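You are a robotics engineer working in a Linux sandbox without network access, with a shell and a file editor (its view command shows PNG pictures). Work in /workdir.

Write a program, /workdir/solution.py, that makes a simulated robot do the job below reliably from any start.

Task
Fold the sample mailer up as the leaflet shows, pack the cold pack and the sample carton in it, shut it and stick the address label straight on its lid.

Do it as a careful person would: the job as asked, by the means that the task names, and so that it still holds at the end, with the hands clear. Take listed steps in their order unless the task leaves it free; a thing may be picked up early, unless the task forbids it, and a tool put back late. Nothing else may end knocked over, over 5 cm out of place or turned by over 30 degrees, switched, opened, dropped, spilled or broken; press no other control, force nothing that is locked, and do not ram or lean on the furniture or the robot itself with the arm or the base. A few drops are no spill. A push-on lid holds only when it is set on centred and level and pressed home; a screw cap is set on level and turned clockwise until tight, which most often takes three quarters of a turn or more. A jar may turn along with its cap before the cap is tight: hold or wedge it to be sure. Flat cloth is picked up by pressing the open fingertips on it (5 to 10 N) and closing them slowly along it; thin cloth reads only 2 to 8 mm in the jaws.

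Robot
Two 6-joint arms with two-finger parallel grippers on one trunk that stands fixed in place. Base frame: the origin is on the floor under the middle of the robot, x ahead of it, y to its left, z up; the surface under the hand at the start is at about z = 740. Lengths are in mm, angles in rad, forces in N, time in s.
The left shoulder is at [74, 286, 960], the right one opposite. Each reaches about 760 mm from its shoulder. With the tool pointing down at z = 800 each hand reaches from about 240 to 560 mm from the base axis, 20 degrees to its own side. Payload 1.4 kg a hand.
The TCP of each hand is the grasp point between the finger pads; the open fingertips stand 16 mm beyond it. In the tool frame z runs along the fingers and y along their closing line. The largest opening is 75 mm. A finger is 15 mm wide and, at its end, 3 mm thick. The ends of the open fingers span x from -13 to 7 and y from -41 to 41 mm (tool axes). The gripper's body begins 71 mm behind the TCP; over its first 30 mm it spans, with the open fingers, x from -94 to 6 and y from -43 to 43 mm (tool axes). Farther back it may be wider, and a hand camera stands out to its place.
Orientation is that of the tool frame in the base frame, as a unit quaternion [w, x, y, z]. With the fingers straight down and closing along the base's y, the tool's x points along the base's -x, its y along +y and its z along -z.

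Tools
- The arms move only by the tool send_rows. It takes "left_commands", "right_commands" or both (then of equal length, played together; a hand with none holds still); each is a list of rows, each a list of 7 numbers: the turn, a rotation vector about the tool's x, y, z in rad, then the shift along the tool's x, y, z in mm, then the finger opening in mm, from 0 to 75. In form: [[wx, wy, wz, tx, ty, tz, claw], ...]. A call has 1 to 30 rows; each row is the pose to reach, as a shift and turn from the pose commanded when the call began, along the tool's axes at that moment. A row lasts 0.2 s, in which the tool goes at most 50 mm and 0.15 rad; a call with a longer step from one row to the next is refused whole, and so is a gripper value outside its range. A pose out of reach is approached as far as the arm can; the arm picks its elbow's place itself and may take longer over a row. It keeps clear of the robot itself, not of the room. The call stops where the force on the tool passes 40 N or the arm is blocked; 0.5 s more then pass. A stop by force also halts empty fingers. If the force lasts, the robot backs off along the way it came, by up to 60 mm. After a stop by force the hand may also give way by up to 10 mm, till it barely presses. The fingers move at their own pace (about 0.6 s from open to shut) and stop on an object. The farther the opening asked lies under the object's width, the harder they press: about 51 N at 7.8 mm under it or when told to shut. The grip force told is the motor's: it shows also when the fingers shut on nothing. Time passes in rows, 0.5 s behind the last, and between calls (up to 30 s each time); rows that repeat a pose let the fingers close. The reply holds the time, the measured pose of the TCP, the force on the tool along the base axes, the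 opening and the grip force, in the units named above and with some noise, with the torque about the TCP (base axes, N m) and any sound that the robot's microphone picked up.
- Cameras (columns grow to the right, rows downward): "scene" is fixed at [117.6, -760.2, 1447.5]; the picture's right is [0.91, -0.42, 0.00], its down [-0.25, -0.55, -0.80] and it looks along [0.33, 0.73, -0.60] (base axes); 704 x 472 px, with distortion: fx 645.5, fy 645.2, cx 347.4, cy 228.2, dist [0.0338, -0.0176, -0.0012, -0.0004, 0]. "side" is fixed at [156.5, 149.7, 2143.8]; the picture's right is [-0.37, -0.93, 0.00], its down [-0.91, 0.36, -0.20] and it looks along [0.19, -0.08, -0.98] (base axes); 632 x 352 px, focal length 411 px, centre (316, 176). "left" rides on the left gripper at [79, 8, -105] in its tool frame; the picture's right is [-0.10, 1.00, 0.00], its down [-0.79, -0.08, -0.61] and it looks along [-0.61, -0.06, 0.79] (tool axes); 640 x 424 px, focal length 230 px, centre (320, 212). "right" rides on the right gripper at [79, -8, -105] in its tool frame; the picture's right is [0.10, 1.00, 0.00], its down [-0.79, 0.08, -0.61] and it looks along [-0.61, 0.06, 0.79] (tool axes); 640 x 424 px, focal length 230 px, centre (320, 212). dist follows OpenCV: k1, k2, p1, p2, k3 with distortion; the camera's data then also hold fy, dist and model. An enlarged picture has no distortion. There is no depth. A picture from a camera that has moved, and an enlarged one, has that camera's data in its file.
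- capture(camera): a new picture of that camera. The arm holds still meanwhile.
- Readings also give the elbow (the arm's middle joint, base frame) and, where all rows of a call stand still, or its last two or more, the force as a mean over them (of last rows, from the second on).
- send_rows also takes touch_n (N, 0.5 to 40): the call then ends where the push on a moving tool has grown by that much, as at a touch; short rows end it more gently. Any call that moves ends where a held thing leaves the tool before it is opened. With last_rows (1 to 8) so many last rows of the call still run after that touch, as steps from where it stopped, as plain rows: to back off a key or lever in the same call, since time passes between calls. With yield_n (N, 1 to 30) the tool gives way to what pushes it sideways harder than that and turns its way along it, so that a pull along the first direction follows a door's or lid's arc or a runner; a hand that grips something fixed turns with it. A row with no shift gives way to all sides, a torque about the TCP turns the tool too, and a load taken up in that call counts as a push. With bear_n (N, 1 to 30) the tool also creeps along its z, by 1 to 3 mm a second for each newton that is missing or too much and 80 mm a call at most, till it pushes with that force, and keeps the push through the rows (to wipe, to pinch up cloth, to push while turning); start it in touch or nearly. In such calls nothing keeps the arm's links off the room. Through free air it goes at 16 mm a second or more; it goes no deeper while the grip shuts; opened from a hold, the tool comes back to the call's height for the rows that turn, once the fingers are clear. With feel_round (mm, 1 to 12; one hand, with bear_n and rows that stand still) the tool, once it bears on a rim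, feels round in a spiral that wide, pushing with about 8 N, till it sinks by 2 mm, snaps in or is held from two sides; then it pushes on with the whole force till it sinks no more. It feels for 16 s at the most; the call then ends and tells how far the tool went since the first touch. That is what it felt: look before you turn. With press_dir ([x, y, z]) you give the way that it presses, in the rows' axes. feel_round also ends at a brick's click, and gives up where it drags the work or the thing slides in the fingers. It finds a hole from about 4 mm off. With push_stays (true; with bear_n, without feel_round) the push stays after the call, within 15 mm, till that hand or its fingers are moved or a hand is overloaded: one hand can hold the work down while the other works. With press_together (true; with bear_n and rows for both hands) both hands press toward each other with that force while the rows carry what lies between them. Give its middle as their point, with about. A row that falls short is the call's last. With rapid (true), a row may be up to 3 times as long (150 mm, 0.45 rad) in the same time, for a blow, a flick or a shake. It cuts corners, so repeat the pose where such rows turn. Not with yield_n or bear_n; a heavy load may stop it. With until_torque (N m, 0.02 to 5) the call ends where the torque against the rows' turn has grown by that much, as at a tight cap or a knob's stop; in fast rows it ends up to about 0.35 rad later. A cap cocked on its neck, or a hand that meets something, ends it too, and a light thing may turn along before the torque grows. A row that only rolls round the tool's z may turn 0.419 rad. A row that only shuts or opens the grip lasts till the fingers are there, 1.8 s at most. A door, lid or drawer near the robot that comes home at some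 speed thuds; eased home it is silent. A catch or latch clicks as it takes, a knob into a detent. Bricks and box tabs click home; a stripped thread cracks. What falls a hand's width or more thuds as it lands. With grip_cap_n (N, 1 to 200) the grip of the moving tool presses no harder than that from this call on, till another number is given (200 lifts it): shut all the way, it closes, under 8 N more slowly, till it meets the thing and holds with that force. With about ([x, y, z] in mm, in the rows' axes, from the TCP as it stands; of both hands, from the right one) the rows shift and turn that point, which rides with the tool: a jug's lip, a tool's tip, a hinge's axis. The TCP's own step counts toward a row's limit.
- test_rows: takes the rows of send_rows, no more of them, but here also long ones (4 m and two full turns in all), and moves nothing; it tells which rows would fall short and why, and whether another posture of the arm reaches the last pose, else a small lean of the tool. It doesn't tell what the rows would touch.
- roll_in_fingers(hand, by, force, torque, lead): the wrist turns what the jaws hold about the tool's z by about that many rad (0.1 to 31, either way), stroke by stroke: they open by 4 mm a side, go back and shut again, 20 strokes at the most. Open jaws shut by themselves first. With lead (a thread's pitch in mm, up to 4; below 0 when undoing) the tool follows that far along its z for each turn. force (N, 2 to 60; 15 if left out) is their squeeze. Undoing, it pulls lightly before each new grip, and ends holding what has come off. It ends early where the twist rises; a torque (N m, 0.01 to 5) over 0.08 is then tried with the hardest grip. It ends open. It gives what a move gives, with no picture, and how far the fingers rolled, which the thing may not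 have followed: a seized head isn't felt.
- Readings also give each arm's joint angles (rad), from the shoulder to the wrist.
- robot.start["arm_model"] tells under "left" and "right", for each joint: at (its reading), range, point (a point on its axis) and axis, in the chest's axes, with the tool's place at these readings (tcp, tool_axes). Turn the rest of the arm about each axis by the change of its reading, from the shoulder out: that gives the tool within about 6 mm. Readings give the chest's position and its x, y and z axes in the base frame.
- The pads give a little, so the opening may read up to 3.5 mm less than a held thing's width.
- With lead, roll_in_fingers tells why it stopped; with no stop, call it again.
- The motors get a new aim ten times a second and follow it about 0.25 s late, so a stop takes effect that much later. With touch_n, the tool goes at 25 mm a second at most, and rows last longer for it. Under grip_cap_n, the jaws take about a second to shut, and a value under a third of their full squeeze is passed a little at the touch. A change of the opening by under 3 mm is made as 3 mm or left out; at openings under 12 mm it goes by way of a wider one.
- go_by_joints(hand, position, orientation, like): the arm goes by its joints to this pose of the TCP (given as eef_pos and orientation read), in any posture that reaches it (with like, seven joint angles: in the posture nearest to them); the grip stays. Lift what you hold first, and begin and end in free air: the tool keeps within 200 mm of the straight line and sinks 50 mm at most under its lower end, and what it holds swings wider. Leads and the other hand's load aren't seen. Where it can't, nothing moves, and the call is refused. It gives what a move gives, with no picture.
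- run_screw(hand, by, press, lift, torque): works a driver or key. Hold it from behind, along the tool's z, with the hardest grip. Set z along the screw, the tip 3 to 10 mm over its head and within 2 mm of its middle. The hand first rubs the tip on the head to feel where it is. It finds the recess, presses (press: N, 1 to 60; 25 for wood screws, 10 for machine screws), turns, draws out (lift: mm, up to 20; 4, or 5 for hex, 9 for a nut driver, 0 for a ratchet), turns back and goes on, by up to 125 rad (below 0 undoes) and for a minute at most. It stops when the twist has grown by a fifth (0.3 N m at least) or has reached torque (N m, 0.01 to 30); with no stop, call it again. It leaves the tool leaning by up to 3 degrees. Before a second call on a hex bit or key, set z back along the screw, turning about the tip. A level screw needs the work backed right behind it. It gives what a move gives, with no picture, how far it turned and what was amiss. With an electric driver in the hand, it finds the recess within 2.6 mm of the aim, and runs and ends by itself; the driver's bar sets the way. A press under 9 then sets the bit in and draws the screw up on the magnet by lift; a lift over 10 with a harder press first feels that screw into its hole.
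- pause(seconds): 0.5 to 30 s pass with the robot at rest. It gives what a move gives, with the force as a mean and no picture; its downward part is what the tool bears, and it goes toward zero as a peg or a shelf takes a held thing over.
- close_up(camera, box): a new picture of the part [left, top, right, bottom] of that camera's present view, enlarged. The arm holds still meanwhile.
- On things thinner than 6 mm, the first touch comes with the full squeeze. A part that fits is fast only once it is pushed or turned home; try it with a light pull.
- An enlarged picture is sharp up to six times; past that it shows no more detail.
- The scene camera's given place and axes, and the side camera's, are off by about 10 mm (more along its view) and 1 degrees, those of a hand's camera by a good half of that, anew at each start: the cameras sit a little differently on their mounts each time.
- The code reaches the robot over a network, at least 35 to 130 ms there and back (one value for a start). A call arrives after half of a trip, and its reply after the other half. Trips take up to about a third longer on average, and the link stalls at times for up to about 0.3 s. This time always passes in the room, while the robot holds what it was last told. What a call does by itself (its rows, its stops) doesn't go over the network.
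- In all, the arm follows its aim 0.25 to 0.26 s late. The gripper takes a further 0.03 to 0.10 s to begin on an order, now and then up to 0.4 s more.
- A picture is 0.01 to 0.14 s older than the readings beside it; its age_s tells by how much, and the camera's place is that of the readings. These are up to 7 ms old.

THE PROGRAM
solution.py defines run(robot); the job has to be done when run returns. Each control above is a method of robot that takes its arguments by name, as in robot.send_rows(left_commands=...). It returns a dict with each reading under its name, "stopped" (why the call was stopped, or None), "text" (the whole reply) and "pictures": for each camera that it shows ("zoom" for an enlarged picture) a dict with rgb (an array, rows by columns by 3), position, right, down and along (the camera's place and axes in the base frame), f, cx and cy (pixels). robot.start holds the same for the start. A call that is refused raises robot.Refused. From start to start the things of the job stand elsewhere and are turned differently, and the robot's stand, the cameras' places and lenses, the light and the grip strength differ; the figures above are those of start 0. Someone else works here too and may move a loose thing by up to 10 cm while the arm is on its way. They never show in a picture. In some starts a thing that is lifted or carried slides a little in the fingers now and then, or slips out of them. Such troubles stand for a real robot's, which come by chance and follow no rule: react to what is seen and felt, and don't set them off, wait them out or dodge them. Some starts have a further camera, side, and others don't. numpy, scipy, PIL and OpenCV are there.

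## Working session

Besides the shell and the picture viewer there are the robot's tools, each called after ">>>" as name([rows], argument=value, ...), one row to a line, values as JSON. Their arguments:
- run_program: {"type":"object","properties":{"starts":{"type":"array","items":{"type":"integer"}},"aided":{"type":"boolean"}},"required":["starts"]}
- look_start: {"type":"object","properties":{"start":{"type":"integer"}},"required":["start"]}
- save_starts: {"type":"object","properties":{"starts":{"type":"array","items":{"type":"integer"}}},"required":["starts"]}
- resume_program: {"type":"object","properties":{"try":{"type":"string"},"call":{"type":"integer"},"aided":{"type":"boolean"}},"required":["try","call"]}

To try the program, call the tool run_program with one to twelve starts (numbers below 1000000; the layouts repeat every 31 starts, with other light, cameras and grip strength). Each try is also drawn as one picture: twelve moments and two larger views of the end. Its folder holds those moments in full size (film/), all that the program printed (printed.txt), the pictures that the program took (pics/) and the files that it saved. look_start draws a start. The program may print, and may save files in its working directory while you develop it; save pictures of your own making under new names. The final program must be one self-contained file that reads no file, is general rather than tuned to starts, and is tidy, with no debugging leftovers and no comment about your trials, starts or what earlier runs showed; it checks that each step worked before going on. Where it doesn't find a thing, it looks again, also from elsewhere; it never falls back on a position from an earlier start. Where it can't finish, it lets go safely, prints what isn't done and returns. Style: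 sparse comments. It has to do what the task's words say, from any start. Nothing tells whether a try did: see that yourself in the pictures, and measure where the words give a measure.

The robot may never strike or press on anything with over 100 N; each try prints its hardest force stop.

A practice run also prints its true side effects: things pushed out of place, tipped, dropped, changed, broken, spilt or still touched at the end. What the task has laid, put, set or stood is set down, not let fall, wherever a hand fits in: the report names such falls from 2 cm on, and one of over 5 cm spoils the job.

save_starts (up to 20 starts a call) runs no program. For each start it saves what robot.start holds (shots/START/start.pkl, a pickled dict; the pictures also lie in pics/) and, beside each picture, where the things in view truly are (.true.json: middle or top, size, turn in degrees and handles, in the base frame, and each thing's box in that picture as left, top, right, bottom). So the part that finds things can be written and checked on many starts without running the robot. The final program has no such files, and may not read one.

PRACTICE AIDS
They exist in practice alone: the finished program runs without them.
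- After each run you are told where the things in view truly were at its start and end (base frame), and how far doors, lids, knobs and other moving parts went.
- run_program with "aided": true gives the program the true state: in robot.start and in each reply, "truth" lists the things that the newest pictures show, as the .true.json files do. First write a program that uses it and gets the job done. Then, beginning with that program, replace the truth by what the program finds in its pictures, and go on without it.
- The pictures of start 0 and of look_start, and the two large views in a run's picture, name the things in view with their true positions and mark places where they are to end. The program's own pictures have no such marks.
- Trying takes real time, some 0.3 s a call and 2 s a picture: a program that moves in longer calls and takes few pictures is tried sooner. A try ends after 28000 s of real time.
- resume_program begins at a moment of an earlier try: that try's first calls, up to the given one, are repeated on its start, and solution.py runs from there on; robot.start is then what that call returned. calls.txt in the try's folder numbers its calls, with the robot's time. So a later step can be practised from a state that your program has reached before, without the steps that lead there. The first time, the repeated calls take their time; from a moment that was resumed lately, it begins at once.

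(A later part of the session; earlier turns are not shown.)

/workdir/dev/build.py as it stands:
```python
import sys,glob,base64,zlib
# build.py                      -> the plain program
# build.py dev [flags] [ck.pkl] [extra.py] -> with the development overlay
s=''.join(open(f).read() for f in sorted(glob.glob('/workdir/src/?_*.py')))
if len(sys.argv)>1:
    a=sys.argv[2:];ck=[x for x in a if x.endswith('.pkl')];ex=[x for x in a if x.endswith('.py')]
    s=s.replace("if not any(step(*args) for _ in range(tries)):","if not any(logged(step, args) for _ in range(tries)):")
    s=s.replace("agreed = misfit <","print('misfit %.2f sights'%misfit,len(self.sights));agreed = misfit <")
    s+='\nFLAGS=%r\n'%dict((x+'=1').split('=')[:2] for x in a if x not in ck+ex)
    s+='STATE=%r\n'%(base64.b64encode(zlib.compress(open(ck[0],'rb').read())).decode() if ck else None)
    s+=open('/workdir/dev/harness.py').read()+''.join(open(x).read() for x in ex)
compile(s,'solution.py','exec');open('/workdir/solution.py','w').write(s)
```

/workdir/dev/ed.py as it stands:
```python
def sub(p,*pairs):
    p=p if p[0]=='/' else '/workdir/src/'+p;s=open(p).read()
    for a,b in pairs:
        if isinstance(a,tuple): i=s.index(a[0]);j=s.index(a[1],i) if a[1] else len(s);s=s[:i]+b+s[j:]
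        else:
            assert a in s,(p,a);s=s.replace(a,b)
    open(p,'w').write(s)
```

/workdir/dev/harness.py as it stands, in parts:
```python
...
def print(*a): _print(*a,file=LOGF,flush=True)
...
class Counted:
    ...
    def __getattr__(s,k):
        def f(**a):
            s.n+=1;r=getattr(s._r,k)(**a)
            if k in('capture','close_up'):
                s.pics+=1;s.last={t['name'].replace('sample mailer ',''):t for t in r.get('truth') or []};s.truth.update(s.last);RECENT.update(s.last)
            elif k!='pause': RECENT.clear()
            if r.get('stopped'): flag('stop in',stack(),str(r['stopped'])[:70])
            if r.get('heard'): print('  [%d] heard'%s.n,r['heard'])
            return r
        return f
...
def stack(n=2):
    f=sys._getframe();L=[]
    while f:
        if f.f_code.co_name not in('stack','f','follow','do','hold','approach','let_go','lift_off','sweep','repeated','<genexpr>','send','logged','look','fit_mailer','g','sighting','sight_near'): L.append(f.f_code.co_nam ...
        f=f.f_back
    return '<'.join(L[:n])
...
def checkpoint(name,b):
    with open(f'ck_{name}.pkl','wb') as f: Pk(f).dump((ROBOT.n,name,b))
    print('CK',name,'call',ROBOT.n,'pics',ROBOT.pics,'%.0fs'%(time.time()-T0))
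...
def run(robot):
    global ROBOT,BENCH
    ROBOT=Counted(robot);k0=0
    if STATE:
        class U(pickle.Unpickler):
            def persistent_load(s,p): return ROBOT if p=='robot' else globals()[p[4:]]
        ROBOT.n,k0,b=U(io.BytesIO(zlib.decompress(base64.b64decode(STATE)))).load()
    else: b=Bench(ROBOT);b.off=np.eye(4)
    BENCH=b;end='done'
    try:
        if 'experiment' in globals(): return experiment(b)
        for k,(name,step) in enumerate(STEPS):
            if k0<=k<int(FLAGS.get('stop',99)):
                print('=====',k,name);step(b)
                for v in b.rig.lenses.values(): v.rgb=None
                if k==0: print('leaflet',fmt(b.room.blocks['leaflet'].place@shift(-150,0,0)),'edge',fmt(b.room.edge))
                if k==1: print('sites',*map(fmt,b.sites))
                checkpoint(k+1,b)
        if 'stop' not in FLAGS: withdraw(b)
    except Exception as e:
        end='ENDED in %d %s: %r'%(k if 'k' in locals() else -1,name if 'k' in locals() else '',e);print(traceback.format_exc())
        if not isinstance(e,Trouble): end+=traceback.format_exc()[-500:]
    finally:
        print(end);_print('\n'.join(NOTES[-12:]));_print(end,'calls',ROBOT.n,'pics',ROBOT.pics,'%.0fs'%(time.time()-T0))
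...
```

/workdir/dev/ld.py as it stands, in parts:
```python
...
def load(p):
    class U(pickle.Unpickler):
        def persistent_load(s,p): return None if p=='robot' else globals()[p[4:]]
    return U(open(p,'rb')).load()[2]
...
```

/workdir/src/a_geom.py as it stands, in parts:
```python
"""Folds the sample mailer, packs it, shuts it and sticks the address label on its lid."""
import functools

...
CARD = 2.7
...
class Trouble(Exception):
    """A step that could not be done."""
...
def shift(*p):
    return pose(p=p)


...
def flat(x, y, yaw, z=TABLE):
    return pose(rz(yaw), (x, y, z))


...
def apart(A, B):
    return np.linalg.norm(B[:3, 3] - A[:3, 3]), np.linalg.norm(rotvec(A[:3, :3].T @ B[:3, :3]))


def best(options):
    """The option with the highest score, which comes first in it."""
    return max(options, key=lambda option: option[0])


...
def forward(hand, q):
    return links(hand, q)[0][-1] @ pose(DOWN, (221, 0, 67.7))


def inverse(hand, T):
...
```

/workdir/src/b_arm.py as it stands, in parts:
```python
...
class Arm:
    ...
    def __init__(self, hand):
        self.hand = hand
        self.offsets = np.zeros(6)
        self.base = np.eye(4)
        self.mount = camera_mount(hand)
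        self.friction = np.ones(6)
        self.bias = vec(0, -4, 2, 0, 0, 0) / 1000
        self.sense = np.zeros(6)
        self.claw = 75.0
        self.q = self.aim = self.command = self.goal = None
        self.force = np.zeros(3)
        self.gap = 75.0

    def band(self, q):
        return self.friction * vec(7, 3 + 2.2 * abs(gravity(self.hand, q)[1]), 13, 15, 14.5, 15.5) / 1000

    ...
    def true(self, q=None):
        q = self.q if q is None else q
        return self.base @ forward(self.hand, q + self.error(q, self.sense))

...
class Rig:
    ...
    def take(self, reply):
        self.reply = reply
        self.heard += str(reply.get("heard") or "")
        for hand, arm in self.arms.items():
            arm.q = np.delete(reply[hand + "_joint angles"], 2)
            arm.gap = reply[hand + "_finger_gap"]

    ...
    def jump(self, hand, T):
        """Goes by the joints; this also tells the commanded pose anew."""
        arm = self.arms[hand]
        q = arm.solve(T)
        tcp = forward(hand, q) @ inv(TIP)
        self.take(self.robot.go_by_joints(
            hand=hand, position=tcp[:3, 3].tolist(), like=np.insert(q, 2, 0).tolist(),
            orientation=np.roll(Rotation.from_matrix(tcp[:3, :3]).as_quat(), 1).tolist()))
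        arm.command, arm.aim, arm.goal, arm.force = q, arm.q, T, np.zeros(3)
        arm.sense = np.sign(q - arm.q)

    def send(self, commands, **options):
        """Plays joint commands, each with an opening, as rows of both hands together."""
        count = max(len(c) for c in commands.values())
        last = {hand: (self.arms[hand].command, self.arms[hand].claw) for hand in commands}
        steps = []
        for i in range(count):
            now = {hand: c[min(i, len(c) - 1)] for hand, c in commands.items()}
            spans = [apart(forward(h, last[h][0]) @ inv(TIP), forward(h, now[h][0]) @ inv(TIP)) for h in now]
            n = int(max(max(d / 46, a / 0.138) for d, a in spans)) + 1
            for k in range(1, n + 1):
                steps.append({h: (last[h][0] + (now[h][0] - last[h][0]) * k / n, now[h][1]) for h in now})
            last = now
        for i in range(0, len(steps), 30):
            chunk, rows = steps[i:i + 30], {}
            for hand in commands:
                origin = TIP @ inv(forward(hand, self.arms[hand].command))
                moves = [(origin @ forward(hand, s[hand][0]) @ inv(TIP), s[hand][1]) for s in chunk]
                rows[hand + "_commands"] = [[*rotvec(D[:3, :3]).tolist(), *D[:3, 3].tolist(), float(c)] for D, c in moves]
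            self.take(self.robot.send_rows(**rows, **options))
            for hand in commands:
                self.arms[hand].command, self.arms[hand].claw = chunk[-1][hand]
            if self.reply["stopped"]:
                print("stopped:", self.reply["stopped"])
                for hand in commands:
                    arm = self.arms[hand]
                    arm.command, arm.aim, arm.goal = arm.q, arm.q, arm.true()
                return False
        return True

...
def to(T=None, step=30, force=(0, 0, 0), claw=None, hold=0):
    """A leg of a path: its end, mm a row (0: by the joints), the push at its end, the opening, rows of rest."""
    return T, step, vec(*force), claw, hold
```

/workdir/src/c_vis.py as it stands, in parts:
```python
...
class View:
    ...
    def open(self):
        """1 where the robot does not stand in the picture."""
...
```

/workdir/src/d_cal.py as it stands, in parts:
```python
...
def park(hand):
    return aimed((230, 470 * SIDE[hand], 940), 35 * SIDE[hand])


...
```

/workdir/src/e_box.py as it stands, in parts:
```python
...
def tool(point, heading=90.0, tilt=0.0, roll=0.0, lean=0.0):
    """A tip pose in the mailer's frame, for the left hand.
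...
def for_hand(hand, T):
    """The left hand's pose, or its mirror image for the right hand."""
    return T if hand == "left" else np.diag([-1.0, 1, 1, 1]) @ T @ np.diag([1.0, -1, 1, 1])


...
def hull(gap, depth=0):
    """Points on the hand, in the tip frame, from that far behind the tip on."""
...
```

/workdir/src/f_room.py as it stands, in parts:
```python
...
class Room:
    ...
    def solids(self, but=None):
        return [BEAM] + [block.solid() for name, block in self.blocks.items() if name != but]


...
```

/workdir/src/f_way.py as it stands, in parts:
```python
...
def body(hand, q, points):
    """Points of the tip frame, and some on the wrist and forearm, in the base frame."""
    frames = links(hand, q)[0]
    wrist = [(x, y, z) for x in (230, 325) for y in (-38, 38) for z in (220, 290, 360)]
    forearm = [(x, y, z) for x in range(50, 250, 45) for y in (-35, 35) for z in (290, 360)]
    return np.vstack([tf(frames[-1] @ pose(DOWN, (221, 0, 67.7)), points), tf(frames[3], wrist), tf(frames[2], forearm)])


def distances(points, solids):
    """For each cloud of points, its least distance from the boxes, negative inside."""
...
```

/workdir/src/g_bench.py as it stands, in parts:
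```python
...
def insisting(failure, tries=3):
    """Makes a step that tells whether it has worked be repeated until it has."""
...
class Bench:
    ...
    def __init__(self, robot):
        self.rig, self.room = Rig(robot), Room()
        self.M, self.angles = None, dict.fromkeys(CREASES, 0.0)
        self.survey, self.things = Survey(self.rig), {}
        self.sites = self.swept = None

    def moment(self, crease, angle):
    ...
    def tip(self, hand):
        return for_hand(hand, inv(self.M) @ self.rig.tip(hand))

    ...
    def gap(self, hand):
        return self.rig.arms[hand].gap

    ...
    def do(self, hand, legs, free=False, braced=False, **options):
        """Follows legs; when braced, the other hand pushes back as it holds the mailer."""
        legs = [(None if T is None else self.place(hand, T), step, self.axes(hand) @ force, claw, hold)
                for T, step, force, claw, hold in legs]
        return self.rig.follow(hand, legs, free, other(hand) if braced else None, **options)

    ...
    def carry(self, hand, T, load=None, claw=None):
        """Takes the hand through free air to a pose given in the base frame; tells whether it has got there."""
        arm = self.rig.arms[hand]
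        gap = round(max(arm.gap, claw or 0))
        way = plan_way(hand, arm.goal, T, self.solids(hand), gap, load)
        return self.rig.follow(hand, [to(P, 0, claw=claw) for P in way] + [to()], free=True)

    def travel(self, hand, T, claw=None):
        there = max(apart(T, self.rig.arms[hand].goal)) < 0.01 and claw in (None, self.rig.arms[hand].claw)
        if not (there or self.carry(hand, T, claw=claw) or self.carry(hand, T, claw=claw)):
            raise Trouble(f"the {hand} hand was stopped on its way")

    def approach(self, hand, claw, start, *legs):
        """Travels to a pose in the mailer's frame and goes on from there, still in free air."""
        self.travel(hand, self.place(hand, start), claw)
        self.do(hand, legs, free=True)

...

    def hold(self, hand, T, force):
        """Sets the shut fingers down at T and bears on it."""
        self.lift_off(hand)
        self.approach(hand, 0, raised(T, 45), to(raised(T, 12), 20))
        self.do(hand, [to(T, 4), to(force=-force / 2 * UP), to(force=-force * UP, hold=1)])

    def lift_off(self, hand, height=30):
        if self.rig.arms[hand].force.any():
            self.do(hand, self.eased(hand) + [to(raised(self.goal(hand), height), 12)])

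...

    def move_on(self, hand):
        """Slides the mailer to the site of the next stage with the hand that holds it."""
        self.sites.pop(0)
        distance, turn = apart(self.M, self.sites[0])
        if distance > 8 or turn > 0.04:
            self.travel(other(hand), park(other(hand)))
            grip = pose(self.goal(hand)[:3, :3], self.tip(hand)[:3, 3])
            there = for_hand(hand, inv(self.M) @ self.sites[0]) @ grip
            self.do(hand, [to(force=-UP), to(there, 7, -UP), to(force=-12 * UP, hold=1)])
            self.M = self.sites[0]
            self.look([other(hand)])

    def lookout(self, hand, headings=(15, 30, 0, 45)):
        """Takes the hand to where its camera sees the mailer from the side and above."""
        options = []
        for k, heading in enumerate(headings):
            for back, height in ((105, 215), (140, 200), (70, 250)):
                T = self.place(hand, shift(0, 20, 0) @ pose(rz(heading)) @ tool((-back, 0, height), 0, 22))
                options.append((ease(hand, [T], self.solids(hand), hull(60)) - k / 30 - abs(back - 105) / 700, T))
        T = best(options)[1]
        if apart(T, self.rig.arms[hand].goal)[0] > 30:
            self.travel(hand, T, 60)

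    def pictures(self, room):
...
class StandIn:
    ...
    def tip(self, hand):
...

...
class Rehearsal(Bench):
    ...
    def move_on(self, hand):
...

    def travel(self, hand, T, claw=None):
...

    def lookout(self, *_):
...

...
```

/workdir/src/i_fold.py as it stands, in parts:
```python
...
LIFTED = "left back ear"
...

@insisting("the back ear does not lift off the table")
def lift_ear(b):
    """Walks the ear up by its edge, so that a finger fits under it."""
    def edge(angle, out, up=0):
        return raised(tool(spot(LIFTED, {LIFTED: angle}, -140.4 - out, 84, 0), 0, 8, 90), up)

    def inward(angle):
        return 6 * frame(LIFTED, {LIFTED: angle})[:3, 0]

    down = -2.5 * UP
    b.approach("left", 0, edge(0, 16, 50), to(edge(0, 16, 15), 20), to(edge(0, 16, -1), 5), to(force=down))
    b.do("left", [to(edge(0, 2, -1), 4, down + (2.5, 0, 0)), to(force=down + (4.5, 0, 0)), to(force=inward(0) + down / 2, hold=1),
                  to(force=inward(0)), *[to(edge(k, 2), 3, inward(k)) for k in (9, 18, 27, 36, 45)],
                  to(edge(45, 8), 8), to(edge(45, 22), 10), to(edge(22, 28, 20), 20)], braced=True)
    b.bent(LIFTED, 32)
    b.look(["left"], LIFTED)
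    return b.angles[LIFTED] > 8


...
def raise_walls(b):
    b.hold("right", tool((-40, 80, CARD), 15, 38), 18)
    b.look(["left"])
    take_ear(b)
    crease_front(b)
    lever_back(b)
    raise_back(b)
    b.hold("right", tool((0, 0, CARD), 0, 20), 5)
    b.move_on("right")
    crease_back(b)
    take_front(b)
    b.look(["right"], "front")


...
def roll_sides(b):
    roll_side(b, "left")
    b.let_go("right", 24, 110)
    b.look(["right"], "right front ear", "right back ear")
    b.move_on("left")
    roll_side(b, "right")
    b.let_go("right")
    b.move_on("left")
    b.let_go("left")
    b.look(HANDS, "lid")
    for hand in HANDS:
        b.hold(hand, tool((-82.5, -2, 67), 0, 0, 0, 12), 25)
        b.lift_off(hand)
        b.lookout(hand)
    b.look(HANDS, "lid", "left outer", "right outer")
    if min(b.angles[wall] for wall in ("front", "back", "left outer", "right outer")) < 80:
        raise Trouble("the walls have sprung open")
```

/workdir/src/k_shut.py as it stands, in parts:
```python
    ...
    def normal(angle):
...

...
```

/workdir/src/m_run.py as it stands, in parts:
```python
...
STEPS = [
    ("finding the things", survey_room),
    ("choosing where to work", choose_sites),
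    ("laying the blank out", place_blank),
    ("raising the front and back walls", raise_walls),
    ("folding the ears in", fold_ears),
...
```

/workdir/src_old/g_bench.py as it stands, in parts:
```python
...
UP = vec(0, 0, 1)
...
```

```bash
cd /workdir; python - <<'E'
import sys;sys.path.insert(0,'dev')
from ed import sub
sub('i_fold.py',('''    b.hold("right", tool((0, 0, CARD), 0, 20), 5)
    b.move_on("right")
''','''    b.hold("left", tool((0, -8, CARD), 0, 12), 8, 60)
    b.move_on("left", 8)
    b.lift_off("left", 60)
'''))
sub('g_bench.py',('''    def hold(self, hand, T, force):
        """Sets the shut fingers down at T and bears on it."""
        self.lift_off(hand)
        self.approach(hand, 0, raised''','''    def hold(self, hand, T, force, claw=0):
        """Sets the fingertips down at T and bears on it."""
        self.lift_off(hand)
        self.approach(hand, claw, raised'''),
('''    def move_on(self, hand):
        """Slides the mailer to the site of the next stage with the hand that holds it."""''','''    def move_on(self, hand, bearing=1):
        """Slides the mailer to the site of the next stage with the hand that holds it or bears on it."""'''),
('''            self.do(hand, [to(force=-UP), to(there, 7, -UP), to(force=-12 * UP, hold=1)])
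''','''            push = bearing * (0.4 * (there - grip)[:3, 3] / (distance + 10) - UP)
            self.do(hand, [to(force=-bearing * UP), to(there, 7, push), to(force=-12 * UP, hold=1)])
'''),
('''    def move_on(self, hand):
        self.rig.poses = [(hand, self.rig.tip(hand), 0)]''','''    def move_on(self, hand, *_):
        self.rig.poses = [(hand, self.rig.tip(hand), round(self.gap(hand)))]'''))
E
cat > dev/x1.py <<'E'
_r=raise_walls
def raise_walls(b):
    if not isinstance(b,Rehearsal): b.sites.insert(1,flat(425,20,-82))
    _r(b)
STEPS[3]=(STEPS[3][0],raise_walls)
E
python dev/build.py dev truth keep trace=lift_ear,crease_back,move_on runs/073_start16/ck_3.pkl dev/x1.py
```

```text
(no output)
```

>>> resume_program(try="073_start16", call=99, aided=true)

```text
start 16: the program ran to its end; ended at 520 s after 184 calls; force stops 0; side effects: none; picture: runs/075_start16/film.png
truly, at the start (base frame, mm): sample mailer middle [441.0, 112.0, 741.0], turned -89.0 degrees; cold pack middle [543.0, 429.0, 749.0], turned 109.0 degrees; sample mailer inside top [445.0, 112.0, 743.0], turned -89.0 degrees; sample carton middle [361.0, 412.0, 749.0], turned 177.0 degrees; address label middle [485.0, -301.0, 816.0], turned -54.0 degrees; sample mailer right front ear middle [355.0, -1.0, 741.0], turned to -0.0 degrees (shut 90.0, open 0.0); sample mailer left front ear middle [349.0, 221.0, 741.0], turned to -0.0 degrees (shut 90.0, open 0.0); sample mailer left inner wall middle [437.0, 301.0, 741.0], turned to 0.0 degrees (shut 90.0, open 0.0); sample mailer left wall top middle [437.0, 267.0, 741.0], turned to 0.0 degrees (shut 90.0, open 0.0); sample mailer left outer wall middle [438.0, 232.0, 741.0], turned to -0.0 degrees (shut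 90.0, open 0.0); sample mailer front wall middle [351.0, 110.0, 741.0], turned to 0.0 degrees (shut 90.0, open 0.0); sample mailer right wall top middle [445.0, -43.0, 741.0], turned to 0.0 degrees (shut 90.0, open 0.0); sample mailer right outer wall middle [444.0, -8.0, 741.0], turned to -0.0 degrees (shut 90.0, open 0.0); sample mailer right inner wall middle [446.0, -77.0, 741.0], turned to 0.0 degrees (shut 90.0, open 0.0); sample mailer left back ear middle [528.0, 225.0, 741.0], turned to 0.0 degrees (shut 90.0, open 0.0); sample mailer right back ear middle [533.0, 3.0, 741.0], turned to 0.0 degrees (shut 90.0, open 0.0)
truly, at the end (base frame, mm): sample mailer middle [393.0, -16.0, 742.0], turned -92.0 degrees; cold pack middle [543.0, 429.0, 749.0], turned 109.0 degrees; sample mailer inside top [397.0, -16.0, 743.0], turned -92.0 degrees; sample carton middle [366.0, 459.0, 749.0], turned -177.0 degrees; address label middle [485.0, -301.0, 816.0], turned -53.0 degrees; sample mailer tuck flap middle [573.0, -22.0, 907.0], turned to 0.0 degrees (shut 90.0, open 0.0); sample mailer left lid wing middle [520.0, 79.0, 844.0], turned to 20.0 degrees (shut 90.0, open 0.0); sample mailer right lid wing middle [520.0, -120.0, 839.0], turned to -1.2 degrees (shut 90.0, open 0.0); sample mailer lid middle [523.0, -20.0, 839.0], turned to -0.1 degrees (shut 90.0, open 0.0); sample mailer right back ear middle [466.0, -129.0, 766.0], turned to -1.1 degrees (shut 90.0, open 0.0); sample mailer right front ear middle [305.0, -124.0, 758.0], turned to 0.3 degrees (shut 90.0, open 0.0); sample mailer right outer wall middle [389.0, -136.0, 742.0], turned to -0.0 degrees (shut 90.0, open 0.0); sample mailer right wall top middle [388.0, -171.0, 742.0], turned to 0.6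 degrees (shut 90.0, open 0.0); sample mailer right inner wall middle [387.0, -205.0, 742.0], turned to -0.0 degrees (shut 90.0, open 0.0); sample mailer back wall middle [471.0, -18.0, 767.0], turned to 53.9 degrees (shut 90.0, open 0.0); sample mailer front wall middle [308.0, -13.0, 759.0], turned to 33.2 degrees (shut 90.0, open 0.0)
truly, parts that move: sample mailer right front ear turns from 90 (shut) to 0 (open) degrees: -0 at the start, -0 to 0.3 on the way, 0.3 at the end; sample mailer left front ear turns from 90 (shut) to 0 (open) degrees: -0 at the start, -3.3 to -0 on the way, -1.6 at the end; sample mailer left inner wall turns from 90 (shut) to 0 (open) degrees: 0 at the start, 0 to 0.9 on the way, 0.9 at the end; sample mailer left wall top turns from 90 (shut) to 0 (open) degrees: 0 at the start, 0 to 3.9 on the way, 1.2 at the end; sample mailer left outer wall turns from 90 (shut) to 0 (open) degrees: -0 at the start, -6.5 to 1 on the way, 0 at the end; sample mailer front wall turns from 90 (shut) to 0 (open) degrees: 0 at the start, 0 to 77.7 on the way, 33.2 at the end; sample mailer right wall top turns from 90 (shut) to 0 (open) degrees: 0 at the start, 0 to 0.6 on the way, 0.6 at the end; sample mailer right outer wall turns from 90 (shut) to 0 (open) degrees: -0 at the start, -0.1 to 1.8 on the way, -0 at the end
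[118] failed lift_ear gaps 60.1 0.0 LBE4
[219] look release_back 0.56 (-0.2 0.2 0.2) LID-38 LW-18
[219] failed crease_back gaps 60.1 60.1 FW34 BW54 LBE8 LW20
[251] failed crease_back gaps 59.7 59.7 FW34 BW54 LBE8 LW20
[283] failed crease_back gaps 60.1 59.7 FW33 BW54 LBE8 LW20
ENDED in 3 raising the front and back walls: Trouble('the back wall does not stay up') calls 283 pics 81 364s
```

```bash
cd /workdir; cut -c1-170 runs/075_start16/log.txt | grep -v "^!!" | sed -n 2,46p; P=runs/075_start16; ls $P/t*.jpg | tr '\n' ' ' | sed 's/runs.075_start16.//g'
```

```text
  look 107 raise_walls le ri sc si share 0.64 moved (1.0 -0.7 0.0) err (0.8 -1.0 0.2) |  | off  0.2s
> take_ear 107
> lift_ear 107
   109 l [-156   84   -1] lag [1 0 1] F [ 0.   0.  -2.5] g0 (-0 -0 0.1) 
   112 l [-163   84   51] lag [1 2 3] F [0. 0. 0.] g0 (-0 -0 0.1) LBE4
  look 118 lift_ear le ri sc si share 0.67 moved (0.7 -0.6 0.1) err (0.7 -0.6 0.1) | LBE4 | off  0.8s
> lift_ear 118
   120 l [-156   84   -1] lag [-2  0  0] F [ 0.   0.  -2.5] g0 (-0 -0 0.1) LBE4
   123 l [-163   84   51] lag [0 0 3] F [0. 0. 0.] g0 (-0 -0 0.1) LBE18
  look 129 lift_ear le ri sc si share 0.66 moved (0.8 -0.7 0.1) err (0.8 -0.7 0.1) | LBE18 | off  0.8s
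> crease_front 132
  look 147 crease_front le ri sc si share 0.82 moved (-0.3 -1.2 -0.9) err (-0.6 0.7 0.1) | FW36 LBE32 | off  0.9s
> lever_back 147
  look 158 lever_back le ri sc si share 0.70 moved (0.1 0.7 0.5) err (1.1 0.5 0.2) | FW36 BW15 LBE19 | off  1.4s
> raise_back 158
  look 175 release_back le ri sc si share 0.60 moved (3.3 5.0 -3.2) err (-0.2 0.2 0.3) | LBE8 | off  1.6s
   180 l [-74  12  33] lag [ 46  18 -27] F [  0.   0. -12.] g60 (0 -0 0.1) FW36 BW68 LBE8
  look 186 move_on le ri sc si share 0.77 moved (32.6 -41.5 -10.3) err (1.1 -0.3 -0.0) | FW36 BW68 LBE8 | off  0.2s
> crease_back 187
   189 r [-146  -20   15] lag [-2  3  1] F [0. 0. 0.] g0 (-0 0 -0.0) FW36 LBE8
   191 r [-146  -20    3] lag [2 1 6] F [  0.   0. -26.] g0 (-0 0 -0.0) FW36 LBE8
   194 l [-55 113  40] lag [ 41  -3 -55] F [0. 0. 0.] g0 (-0 0 -0.0) BW70 LBE8 LW2
   196 l [-55  75  61] lag [ 38   3 -51] F [ 0.  -1.6 -0.3] g0 (-0 0 -0.0) BW90 LBE8 LW3
   198 l [-55  45  60] lag [ 33   8 -39] F [ 2.  -1.5 -4.2] g0 (-0 0 -0.0) LID2 LBE8 LW6
   200 l [-55  24  50] lag [ 34   1 -38] F [ 2.  -0.1 -5.4] g0 (-0 0 -0.0) LID2 LBE8 LO-3 LW3
   202 l [-55  10  34] lag [55 58 21] F [  2.   -5.4 -22.2] g0 (-0 0 0.0) FW36 LBE6
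   204 l [-55   8  30] lag [62 65 27] F [  2.   -5.1 -25.2] g0 (-0 0 0.0) FW35 LFE-3 LBE6
   206 l [-55   6  27] lag [63 64 24] F [  2.   -4.5 -27.8] g0 (-0 0 0.0) FW35 LFE-3 LBE6
   208 l [-55   6  27] lag [63 64 24] F [  2.   -4.4 -27.5] g0 (-0 0 0.0) FW34 LFE-3 LBE6
   210 l [-195   94  114] lag [ 42  11 -51] F [0. 0. 0.] g0 (-0 0 0.0) FW34 BW54 LW20
   212 r [-146  -20   73] lag [-1 -1 -2] F [0. 0. 0.] g0 (-0 0 0.0) FW34 BW54 LW20
  look 219 release_back le ri sc si share 0.56 moved (-0.2 0.2 0.2) err (-0.2 0.2 0.2) | FW34 BW54 LW20 | off LID-38 LW-18 1.6s
> crease_back 219
   221 r [-146  -20   15] lag [-1  3  0] F [0. 0. 0.] g0 (-0 -0 0.0) FW34 BW54 LW20
   223 r [-146  -20    3] lag [2 2 6] F [  0.   0. -26.] g0 (-0 -0 0.0) FW34 BW54 LW20
   226 l [-55 122  24] lag [ 41   0 -54] F [0. 0. 0.] g0 (0 0 -0.0) BW55 LBE6 LW21
   228 l [-55  75  61] lag [ 36   9 -49] F [-0.  -2.9 -0.6] g0 (0 0 -0.0) BW88 LBE6 LW23
   230 l [-55  45  60] lag [ 34   9 -35] F [ 2.  -1.6 -4.5] g0 (0 0 -0.0) LBE6 LW23
   232 l [-55  24  50] lag [ 35  -4 -38] F [ 2.   0.6 -4.7] g0 (0 0 -0.0) LBE6 LW23
   234 l [-55  10  34] lag [56 59 21] F [  2.   -5.  -21.6] g0 (0 -0 0.0) FW34 LBE6
   236 l [-55   8  30] lag [63 65 27] F [  2.   -4.8 -24.6] g0 (0 -0 0.0) FW34 LFE-3 LBE6
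   238 l [-55   6  27] lag [64 64 24] F [  2.   -4.3 -27.3] g0 (0 -0 0.0) FW34 LFE-3 LBE6
   240 l [-55   6  27] lag [64 64 24] F [  2.   -4.2 -27.1] g0 (0 -0 0.0) FW34 LFE-3 LBE6
   242 l [-195   94  114] lag [ 41  12 -49] F [0. 0. 0.] g0 (-0 -0 0.0) FW34 BW54 LW20
   244 r [-146  -20   73] lag [-1 -3 -1] F [0. 0. 0.] g0 (-0 -0 0.0) FW34 BW54 LW20
t109.jpg t112.jpg t120.jpg t123.jpg t180.jpg t189.jpg t191.jpg t194.jpg t196.jpg t198.jpg t200.jpg t202.jpg t204.jpg t206.jpg t208.jpg t210.jpg t212.jpg t221.jpg t223.jpg t226.jpg t228.jpg t230.jpg t232.jpg t234.jpg t236.jpg t238.jpg t240.jpg t242.jpg t244.jpg t253.jpg t255.jpg t258.jpg t260.jpg t262.jpg t264.jpg t266.jpg t268.jpg t270.jpg t272.jpg t274.jpg t276.jpg 
```

```bash
cd /workdir; sed -n 163,182p runs/075_start16/calls.txt | cut -c1-220; grep -h -i "short\|reach" runs/0*/printed.txt | cut -c1-260 | sort | uniq -c | sort -rn | head -8
```

```text
163 336.3 s send_rows
164 338.5 s send_rows
165 340.4 s send_rows
166 342.3 s send_rows
167 343.3 s send_rows
168 348.5 s send_rows
169 351.5 s send_rows
170 356.9 s send_rows
171 360.6 s send_rows
172 360.7 s close_up
173 360.8 s close_up
174 360.9 s close_up
175 361.0 s close_up
176 364.3 s send_rows
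177 365.3 s send_rows
178 367.2 s send_rows
179 372.8 s send_rows
180 376.6 s send_rows
181 376.8 s close_up
182 382.5 s send_rows
      2     raise Trouble(f"the {self.hand} hand does not reach {T[:3, 3].round()}")
      1 right hand would fall short: row 1 (row 1: joint 4 at its end (1 is at the shoulder); short by 277.0 mm and 0.0 rad; no clear posture reaches the last pose from here)
      1 <run_path>.Trouble: the right hand does not reach [419. 109. 833.]
      1 <run_path>.Trouble: the right hand does not reach [408. 122. 805.]
      1 <run_path>.Trouble: the left hand does not reach [ 260. -248.  868.]
      1   [7] ["left hand out of reach, approached as far as the arm can: row 2 (row 2: the arm would meet the robot's body; short by 11.0 mm and 0.035 rad)"]
      1   [7] ["left hand out of reach, approached as far as the arm can: row 1 (row 1: the arm would meet the robot's body; short by 5.0 mm and 0.017 rad)"]
      1   [66] ['right hand out of reach, approached as far as the arm can: row 6 (row 6: the arm would meet the other arm; short by 4.0 mm and 0.017 rad)']
```

```bash
cd /workdir; grep -n "out of reach\|'notes'\|\"notes\"\|short" dev/harness_old.py src_old/b_arm.py | head; grep -h "out of reach" runs/0*/printed.txt | cut -c1-330 | sort | uniq | head -20
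```

```text
src_old/b_arm.py:51:    def shortfall(self):
  [284] ['right hand out of reach, approached as far as the arm can: row 1 (row 1: the arm would meet the other arm; short by 13.0 mm and 0.035 rad)', 'the left forearm leant on something, up to 6 N']
  [305] ["left hand out of reach, approached as far as the arm can: row 5 (row 5: the arm would meet the robot's body; short by 3.0 mm and 0.0 rad)"]
  [49] ["right hand out of reach, approached as far as the arm can: row 12 (row 12: the arm would meet the robot's body; short by 20.0 mm and 0.07 rad)"]
  [55] ['right hand out of reach, approached as far as the arm can: row 2 (row 2: the arm would meet the other arm; short by 4.0 mm and 0.017 rad)']
  [66] ['right hand out of reach, approached as far as the arm can: row 6 (row 6: the arm would meet the other arm; short by 4.0 mm and 0.017 rad)']
  [7] ["left hand out of reach, approached as far as the arm can: row 1 (row 1: the arm would meet the robot's body; short by 5.0 mm and 0.017 rad)"]
  [7] ["left hand out of reach, approached as far as the arm can: row 2 (row 2: the arm would meet the robot's body; short by 11.0 mm and 0.035 rad)"]
```

```bash
cd /workdir; cat dev/harness_old.py | grep -n "keys\|text\|\[%d\]" | cut -c1-260; python - <<'E'
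import pickle
st=pickle.load(open('/workdir/shots/16/start.pkl','rb'));print([k for k in st])
E
grep -h "dict_keys\|'stopped'" runs/00*/printed.txt | head -2 | cut -c1-900
```

```text
12:            x=[l for l in r['text'].split('\n') if not l.startswith(('left_','right_','chest','t:','left joints','right joints','stopped','stops so far')) and 'f, cx and cy' not in l and l]
13:            if x and k in('send_rows','pause','go_by_joints'): print('  [%d]'%s.n,x)
['stopped', 'text', 't', 'left_eef_pos', 'left_orientation', 'left_wrist_force', 'left_torque', 'left_finger_gap', 'left_gripper_force', 'left_joint angles', 'left_elbow', 'right_eef_pos', 'right_orientation', 'right_wrist_force', 'right_torque', 'right_finger_gap', 'right_gripper_force', 'right_joint angles', 'right_elbow', 'chest position', 'chest axes', 'pictures', 'arm_model']
dict_keys(['stopped', 'text', 't', 'left_eef_pos', 'left_orientation', 'left_wrist_force', 'left_torque', 'left_finger_gap', 'left_gripper_force', 'left_joint angles', 'left_elbow', 'right_eef_pos', 'right_orientation', 'right_wrist_force', 'right_torque', 'right_finger_gap', 'right_gripper_force', 'right_joint angles', 'right_elbow', 'chest position', 'chest axes', 'pictures', 'arm_model'])
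dict_keys(['stopped', 'text', 't', 'left_eef_pos', 'left_orientation', 'left_wrist_force', 'left_torque', 'left_finger_gap', 'left_gripper_force', 'left_joint angles', 'left_elbow', 'right_eef_pos', 'right_orientation', 'right_wrist_force', 'right_torque', 'right_finger_gap', 'right_gripper_force', 'right_joint angles', 'right_elbow', 'chest position', 'chest axes', 'truth', 'pictures', 'arm_model'])
```

```bash
cd /workdir; grep -h -i "click" runs/0*/printed.txt | cut -c1-160 | tail -2; python - <<'E'
import sys;sys.path.insert(0,'dev')
from ed import sub
sub('/workdir/dev/harness.py',("""            if r.get('heard'): print('  [%d] heard'%s.n,r['heard'])
""","""            x=[l for l in r['text'].split('\\n') if not l.startswith(('left_','right_','chest','t:','left joints','right joints','stopped','stops so far','heard: nothing')) and 'f, cx and cy' not in l and l]
            if x and k in('send_rows','pause','go_by_joints'):
                print('  [%d]'%s.n,stack(1),str(x)[:260],r.get('heard',''))
                if 'reach' in str(x) or 'leant' in str(x): NOTES.append('[%d] %s %s'%(s.n,stack(1),str(x).replace('out of reach, approached as far as the arm can','')[:130]))
"""))
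E
cat > dev/x1.py <<'E'
_r=raise_walls
def raise_walls(b):
    if not isinstance(b,Rehearsal): b.sites.insert(1,flat(425,20,-82))
    _r(b)
STEPS[3]=(STEPS[3][0],raise_walls)
_c=crease_back
def crease_back(b):
    if not isinstance(b,Rehearsal): raise Trouble('x')
_lb=lever_back
def lever_back(b):
    _lb(b)
    if not isinstance(b,Rehearsal): checkpoint('lever',b)
E
python dev/build.py dev truth runs/073_start16/ck_3.pkl dev/x1.py
```

```text
  [233] ['heard: click, click']
  [257] ['heard: click, click']
```

>>> resume_program(try="073_start16", call=99, aided=true)

```text
start 16: the program ran to its end; ended at 388 s after 83 calls; force stops 0; side effects: none; picture: runs/076_start16/film.png
truly, at the start (base frame, mm): sample mailer middle [441.0, 112.0, 741.0], turned -89.0 degrees; cold pack middle [543.0, 429.0, 749.0], turned 109.0 degrees; sample mailer inside top [445.0, 112.0, 743.0], turned -89.0 degrees; sample carton middle [361.0, 412.0, 749.0], turned 177.0 degrees; address label middle [485.0, -301.0, 816.0], turned -54.0 degrees; sample mailer right front ear middle [355.0, -1.0, 741.0], turned to -0.0 degrees (shut 90.0, open 0.0); sample mailer left front ear middle [349.0, 221.0, 741.0], turned to -0.0 degrees (shut 90.0, open 0.0); sample mailer left inner wall middle [437.0, 301.0, 741.0], turned to 0.0 degrees (shut 90.0, open 0.0); sample mailer left wall top middle [437.0, 267.0, 741.0], turned to 0.0 degrees (shut 90.0, open 0.0); sample mailer left outer wall middle [438.0, 232.0, 741.0], turned to -0.0 degrees (shut 90.0, open 0.0); sample mailer front wall middle [351.0, 110.0, 741.0], turned to 0.0 degrees (shut 90.0, open 0.0); sample mailer right wall top middle [445.0, -43.0, 741.0], turned to 0.0 degrees (shut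 90.0, open 0.0); sample mailer right outer wall middle [444.0, -8.0, 741.0], turned to -0.0 degrees (shut 90.0, open 0.0); sample mailer right inner wall middle [446.0, -77.0, 741.0], turned to 0.0 degrees (shut 90.0, open 0.0); sample mailer left back ear middle [528.0, 225.0, 741.0], turned to 0.0 degrees (shut 90.0, open 0.0); sample mailer right back ear middle [533.0, 3.0, 741.0], turned to 0.0 degrees (shut 90.0, open 0.0)
truly, at the end (base frame, mm): sample mailer middle [393.0, -16.0, 741.0], turned -91.0 degrees; cold pack middle [543.0, 429.0, 749.0], turned 109.0 degrees; sample mailer inside top [397.0, -16.0, 743.0], turned -91.0 degrees; sample carton middle [366.0, 459.0, 749.0], turned -177.0 degrees; address label middle [485.0, -301.0, 816.0], turned -54.0 degrees; sample mailer left lid wing middle [497.0, 83.0, 854.0], turned to 1.4 degrees (shut 90.0, open 0.0); sample mailer tuck flap middle [528.0, -17.0, 932.0], turned to -0.0 degrees (shut 90.0, open 0.0); sample mailer right lid wing middle [496.0, -117.0, 854.0], turned to -1.3 degrees (shut 90.0, open 0.0); sample mailer left back ear middle [460.0, 94.0, 771.0], turned to 8.4 degrees (shut 90.0, open 0.0); sample mailer lid middle [496.0, -17.0, 853.0], turned to -0.3 degrees (shut 90.0, open 0.0); sample mailer left outer wall middle [394.0, 104.0, 741.0], turned to -0.0 degrees (shut 90.0, open 0.0); sample mailer left wall top middle [394.0, 139.0, 742.0], turned to 0.9 degrees (shut 90.0, open 0.0); sample mailer left front ear middle [310.0, 96.0, 759.0], turned to 0.0 degrees (shut 90.0, open 0.0); sample mailer left inner wall middle [395.0, 173.0, 743.0], turned to 0.9 degrees (shut 90.0, open 0.0); sample mailer back wall middle [463.0, -17.0, 771.0], turned to 68.4 degrees (shut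 90.0, open 0.0); sample mailer right back ear middle [462.0, -128.0, 769.0], turned to -1.4 degrees (shut 90.0, open 0.0)
truly, parts that move: sample mailer right front ear turns from 90 (shut) to 0 (open) degrees: -0 at the start, -0 to 0.3 on the way, 0.3 at the end; sample mailer left front ear turns from 90 (shut) to 0 (open) degrees: -0 at the start, -0 to -0 on the way, 0 at the end; sample mailer left inner wall turns from 90 (shut) to 0 (open) degrees: 0 at the start, 0 to 0.9 on the way, 0.9 at the end; sample mailer left wall top turns from 90 (shut) to 0 (open) degrees: 0 at the start, 0 to 4.1 on the way, 0.9 at the end; sample mailer left outer wall turns from 90 (shut) to 0 (open) degrees: -0 at the start, -6.9 to 1.2 on the way, -0 at the end; sample mailer front wall turns from 90 (shut) to 0 (open) degrees: 0 at the start, 0 to 76.5 on the way, 35 at the end; sample mailer right wall top turns from 90 (shut) to 0 (open) degrees: 0 at the start, 0 to 0.5 on the way, 0.5 at the end; sample mailer right outer wall turns from 90 (shut) to 0 (open) degrees: -0 at the start, -0 to 2 on the way, 0.4 at the end
[116] failed lift_ear gaps 60.1 0.0 LBE4
[172] carry ['left hand : row 5 (row 5: the arm would meet the other arm; short by 23.0 mm and 0.035 rad)']
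ENDED in 3 raising the front and back walls: Trouble('x') calls 182 pics 28 226s
```

```bash
cd /workdir; cat > dev/x1.py <<'E'
import re
def experiment(b):
    rng=np.random.default_rng(0);out=[]
    M=flat(400,40,-90)@shift(0,0,110)
    R=[tool((-105,20,105),15,22),tool((-50,-28,20),18,52,-60),tool((-85,11,20),0,0,90,35),tool((-62,59,122),0,70),tool((-86,-25,66),0,45,90)]
    L=[tool((-200,20,105),15,22),tool((-220,0,20),0,46,90,19),tool((-200,0,20),0,0,90,19),tool((-220,30,100),0,70),tool((-200,0,50),0,14),tool((-200,0,30),30,55,75)]
    for i,r in enumerate(R):
        b.travel('left',park('left'));b.travel('right',M@for_hand('right',r),30)
        for j,l in enumerate(L):
            T=M@l;b.travel('left',T,30);a=b.rig.arms['left'];C=forward('left',a.command)
            for k in range(6):
                tgt=b.rig.tip('right')[:3,3]+rng.normal(0,1,3)*(50,20,50)+(0,-60,60);d=tgt-C[:3,3]
                t=ROBOT.test_rows(left_commands=[[0,0,0,*(C[:3,:3].T@d).tolist(),30]])['text']
                m=re.search(r'would meet the other arm; short by ([\d.]+) mm',t)
                if i==0 and j==0 and k<2: print(t)
                if m:
                    P=shift(*d*(1-float(m[1])/np.linalg.norm(d)))@C;q=inverse('left',P)
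                    if q is not None: out.append((q,b.rig.arms['right'].command,i,j,distances(body('left',q,hull(30)),b.rig.arms['right'].solids())))
                elif 'short' not in t:
                    q=inverse('left',shift(*d)@C);out.append((q,b.rig.arms['right'].command,i,-1-j,0))
    pickle.dump(out,open('coll.pkl','wb'))
    for i in range(len(R)): print(i,' '.join('%d:%.0f'%(o[3],o[4]) for o in out if o[2]==i))
E
python dev/build.py dev truth runs/073_start16/ck_3.pkl dev/x1.py
```

```text
(no output)
```

>>> resume_program(try="073_start16", call=99)

```text
start 16: the program ran to its end; ended at 388 s after 220 calls; force stops 0; side effects: none; picture: runs/077_start16/film.png
truly, at the start (base frame, mm): sample mailer middle [441.0, 112.0, 741.0], turned -89.0 degrees; cold pack middle [543.0, 429.0, 749.0], turned 109.0 degrees; sample mailer inside top [445.0, 112.0, 743.0], turned -89.0 degrees; sample carton middle [361.0, 412.0, 749.0], turned 177.0 degrees; address label middle [485.0, -301.0, 816.0], turned -54.0 degrees; sample mailer right front ear middle [355.0, -1.0, 741.0], turned to -0.0 degrees (shut 90.0, open 0.0); sample mailer left front ear middle [349.0, 221.0, 741.0], turned to -0.0 degrees (shut 90.0, open 0.0); sample mailer left inner wall middle [437.0, 301.0, 741.0], turned to 0.0 degrees (shut 90.0, open 0.0); sample mailer left wall top middle [437.0, 267.0, 741.0], turned to 0.0 degrees (shut 90.0, open 0.0); sample mailer left outer wall middle [438.0, 232.0, 741.0], turned to -0.0 degrees (shut 90.0, open 0.0); sample mailer front wall middle [351.0, 110.0, 741.0], turned to 0.0 degrees (shut 90.0, open 0.0); sample mailer right wall top middle [445.0, -43.0, 741.0], turned to 0.0 degrees (shut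 90.0, open 0.0); sample mailer right outer wall middle [444.0, -8.0, 741.0], turned to -0.0 degrees (shut 90.0, open 0.0); sample mailer right inner wall middle [446.0, -77.0, 741.0], turned to 0.0 degrees (shut 90.0, open 0.0); sample mailer left back ear middle [528.0, 225.0, 741.0], turned to 0.0 degrees (shut 90.0, open 0.0); sample mailer right back ear middle [533.0, 3.0, 741.0], turned to 0.0 degrees (shut 90.0, open 0.0)
truly, at the end (base frame, mm): sample mailer middle [390.0, -13.0, 742.0], turned -88.0 degrees; cold pack middle [543.0, 429.0, 749.0], turned 109.0 degrees; sample mailer inside top [394.0, -13.0, 743.0], turned -88.0 degrees; sample carton middle [366.0, 459.0, 749.0], turned -177.0 degrees; address label middle [485.0, -301.0, 816.0], turned -54.0 degrees; sample mailer left inner wall middle [382.0, 176.0, 742.0], turned to 0.0 degrees (shut 90.0, open 0.0); sample mailer left wall top middle [384.0, 141.0, 742.0], turned to 0.0 degrees (shut 90.0, open 0.0); sample mailer right outer wall middle [394.0, -133.0, 742.0], turned to -0.0 degrees (shut 90.0, open 0.0); sample mailer front wall middle [299.0, -17.0, 742.0], turned to -0.0 degrees (shut 90.0, open 0.0); sample mailer left outer wall middle [385.0, 107.0, 742.0], turned to -0.0 degrees (shut 90.0, open 0.0); sample mailer right front ear middle [305.0, -128.0, 742.0], turned to 0.0 degrees (shut 90.0, open 0.0); sample mailer back wall middle [480.0, -10.0, 742.0], turned to 0.0 degrees (shut 90.0, open 0.0); sample mailer right wall top middle [396.0, -168.0, 742.0], turned to 0.0 degrees (shut 90.0, open 0.0); sample mailer right back ear middle [483.0, -121.0, 742.0], turned to 0.0 degrees (shut 90.0, open 0.0); sample mailer left back ear middle [474.0, 101.0, 742.0], turned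 to -0.0 degrees (shut 90.0, open 0.0); sample mailer right inner wall middle [397.0, -202.0, 742.0], turned to 0.0 degrees (shut 90.0, open 0.0)
truly, parts that move: sample mailer right front ear turns from 90 (shut) to 0 (open) degrees: -0 at the start, -0 to -0 on the way, 0 at the end; sample mailer left front ear turns from 90 (shut) to 0 (open) degrees: -0 at the start, -0 to -0 on the way, 0 at the end; sample mailer left inner wall turns from 90 (shut) to 0 (open) degrees: 0 at the start, 0 to 0 on the way, 0 at the end; sample mailer left wall top turns from 90 (shut) to 0 (open) degrees: 0 at the start, 0 to 0 on the way, 0 at the end; sample mailer left outer wall turns from 90 (shut) to 0 (open) degrees: -0 at the start, -0 to -0 on the way, -0 at the end; sample mailer front wall turns from 90 (shut) to 0 (open) degrees: 0 at the start, 0 to 0 on the way, -0 at the end; sample mailer right wall top turns from 90 (shut) to 0 (open) degrees: 0 at the start, 0 to 0 on the way, 0 at the end; sample mailer right outer wall turns from 90 (shut) to 0 (open) degrees: -0 at the start, -0 to -0 on the way, -0 at the end

done calls 319 pics 0 116s
```

```bash
cd /workdir; cut -c1-400 runs/077_start16/log.txt | head -30
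```

```text
left hand would fall short: row 1 (row 1: the arm would meet the other arm; short by 146.0 mm and 0.0 rad; no clear posture reaches the last pose from here)
left hand would fall short: row 1 (row 1: the arm would meet the other arm; short by 151.0 mm and 0.0 rad; no clear posture reaches the last pose from here)
0 0:-4 0:-4 0:-20 0:-6 0:-21 0:-5 1:-21 1:-20 1:-19 1:-21 1:-22 1:-27 2:-5 2:-1 2:4 2:1 2:-14 3:-17 3:-22 3:-20 3:-20 3:-4 -4:0 4:-7 4:-7 4:-12 4:-10 -6:0 5:-15 5:-8 -6:0 5:-21 5:-6
1 0:-13 0:6 -1:0 -1:0 0:-17 -2:0 -2:0 -2:0 -2:0 -2:0 -2:0 2:-22 2:-0 2:-20 2:-14 2:-21 2:-5 3:-1 -4:0 -4:0 -4:0 -4:0 -4:0 4:8 4:6 4:-5 4:-28 -6:0 5:-22 -6:0 5:-15 -6:0 -6:0
2 0:3 0:0 0:-1 0:31 1:-18 1:-18 1:-21 1:-22 1:-22 1:-22 2:-8 2:3 2:27 2:18 2:14 2:21 -4:0 3:-9 3:-21 -4:0 3:-8 3:-20 4:-2 4:13 4:-1 4:10 4:10 4:18 5:-22 5:-20 5:-17 5:-22 5:-21 5:-21
3 -2:0 -2:0 -2:0 -2:0 -2:0 -2:0 -4:0 -4:0 -4:0 -4:0 -4:0 -4:0 -5:0 -6:0 -6:0 -6:0 -6:0 -6:0 -6:0
4 0:-7 0:-11 0:-11 -2:0 -2:0 -2:0 -2:0 -2:0 -2:0 2:-8 2:-11 2:-11 2:-16 2:-20 -4:0 -4:0 -4:0 -4:0 -4:0 -4:0 4:-8 4:-7 4:-7 4:-6 -6:0 -6:0 -6:0 -6:0 -6:0 -6:0
done
```

```bash
cd /workdir; python - <<'E'
import sys;sys.path.insert(0,'dev')
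from ed import sub
sub('b_arm.py',('''            if self.reply["stopped"]:
                print("stopped:", self.reply["stopped"])
                for hand in commands:
                    arm = self.arms[hand]
                    arm.command, arm.aim, arm.goal = arm.q, arm.q, arm.true()
                return False
''','''            halted = [hand for hand in commands if self.reply["stopped"] or f"{hand} hand out of reach" in self.reply["text"]]
            for arm in map(self.arms.get, halted):
                lag = 0 if self.reply["stopped"] else arm.band(arm.q) * arm.sense + arm.bias
                arm.command, arm.aim, arm.goal, arm.astray = arm.q + lag, arm.q, arm.true(), True
            if halted:
                return False
'''),
('''        self.claw = 75.0
''','''        self.claw, self.astray = 75.0, False
'''),
('''        arm.sense = np.sign(q - arm.q)
''','''        arm.sense, arm.astray = np.sign(q - arm.q), False
'''),
('''        self.heard += str(reply.get("heard") or "")
''','''        self.heard += "".join(row for row in reply["text"].splitlines() if row.startswith("heard"))
'''))
sub('g_bench.py',('''        self.sites = self.swept = None
''','''        self.sites, self.swept, self.watching = None, None, set()
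'''),
('''        arm = self.rig.arms[hand]
        gap = round(max(arm.gap, claw or 0))
''','''        arm, idle, self.watching = self.rig.arms[hand], self.watching - {hand}, set()
        for watcher in idle:
            self.travel(watcher, park(watcher))
        if arm.astray:
            with contextlib.suppress(self.rig.robot.Refused):
                self.rig.jump(hand, arm.goal)
        gap = round(max(arm.gap, claw or 0))
'''),
('''        T = best(options)[1]
        if apart(T, self.rig.arms[hand].goal)[0] > 30:
            self.travel(hand, T, 60)
''','''        T, watching, self.watching = best(options)[1], self.watching, set()
        if apart(T, self.rig.arms[hand].goal)[0] > 30:
            self.travel(hand, T, 60)
        self.watching = watching | {hand}
'''))
sub('a_geom.py',('import functools','import contextlib\nimport functools'))
sub('i_fold.py',('@insisting("the back ear does not lift off the table")','@insisting("the back ear does not lift off the table", 5)'),
('    return b.angles[LIFTED] > 8','    return b.angles[LIFTED] > 9'),
('''        b.lift_off(hand)
        b.lookout(hand)
''','''        b.lift_off(hand)
        b.lookout(hand)
'''))
sub('/workdir/dev/harness.py',("    BENCH=b;end='done'","""    BENCH=b;end='done';b.__dict__.setdefault('watching',set())
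    for a in b.rig.arms.values(): a.__dict__.setdefault('astray',False)"""))
E
cat > dev/x1.py <<'E'
_r=raise_walls
def raise_walls(b):
    if not isinstance(b,Rehearsal): b.sites.insert(1,flat(425,20,-82))
    _r(b)
STEPS[3]=(STEPS[3][0],raise_walls)
E
python dev/build.py dev truth keep trace=crease_back,move_on runs/073_start16/ck_3.pkl dev/x1.py
```

```text
(no output)
```

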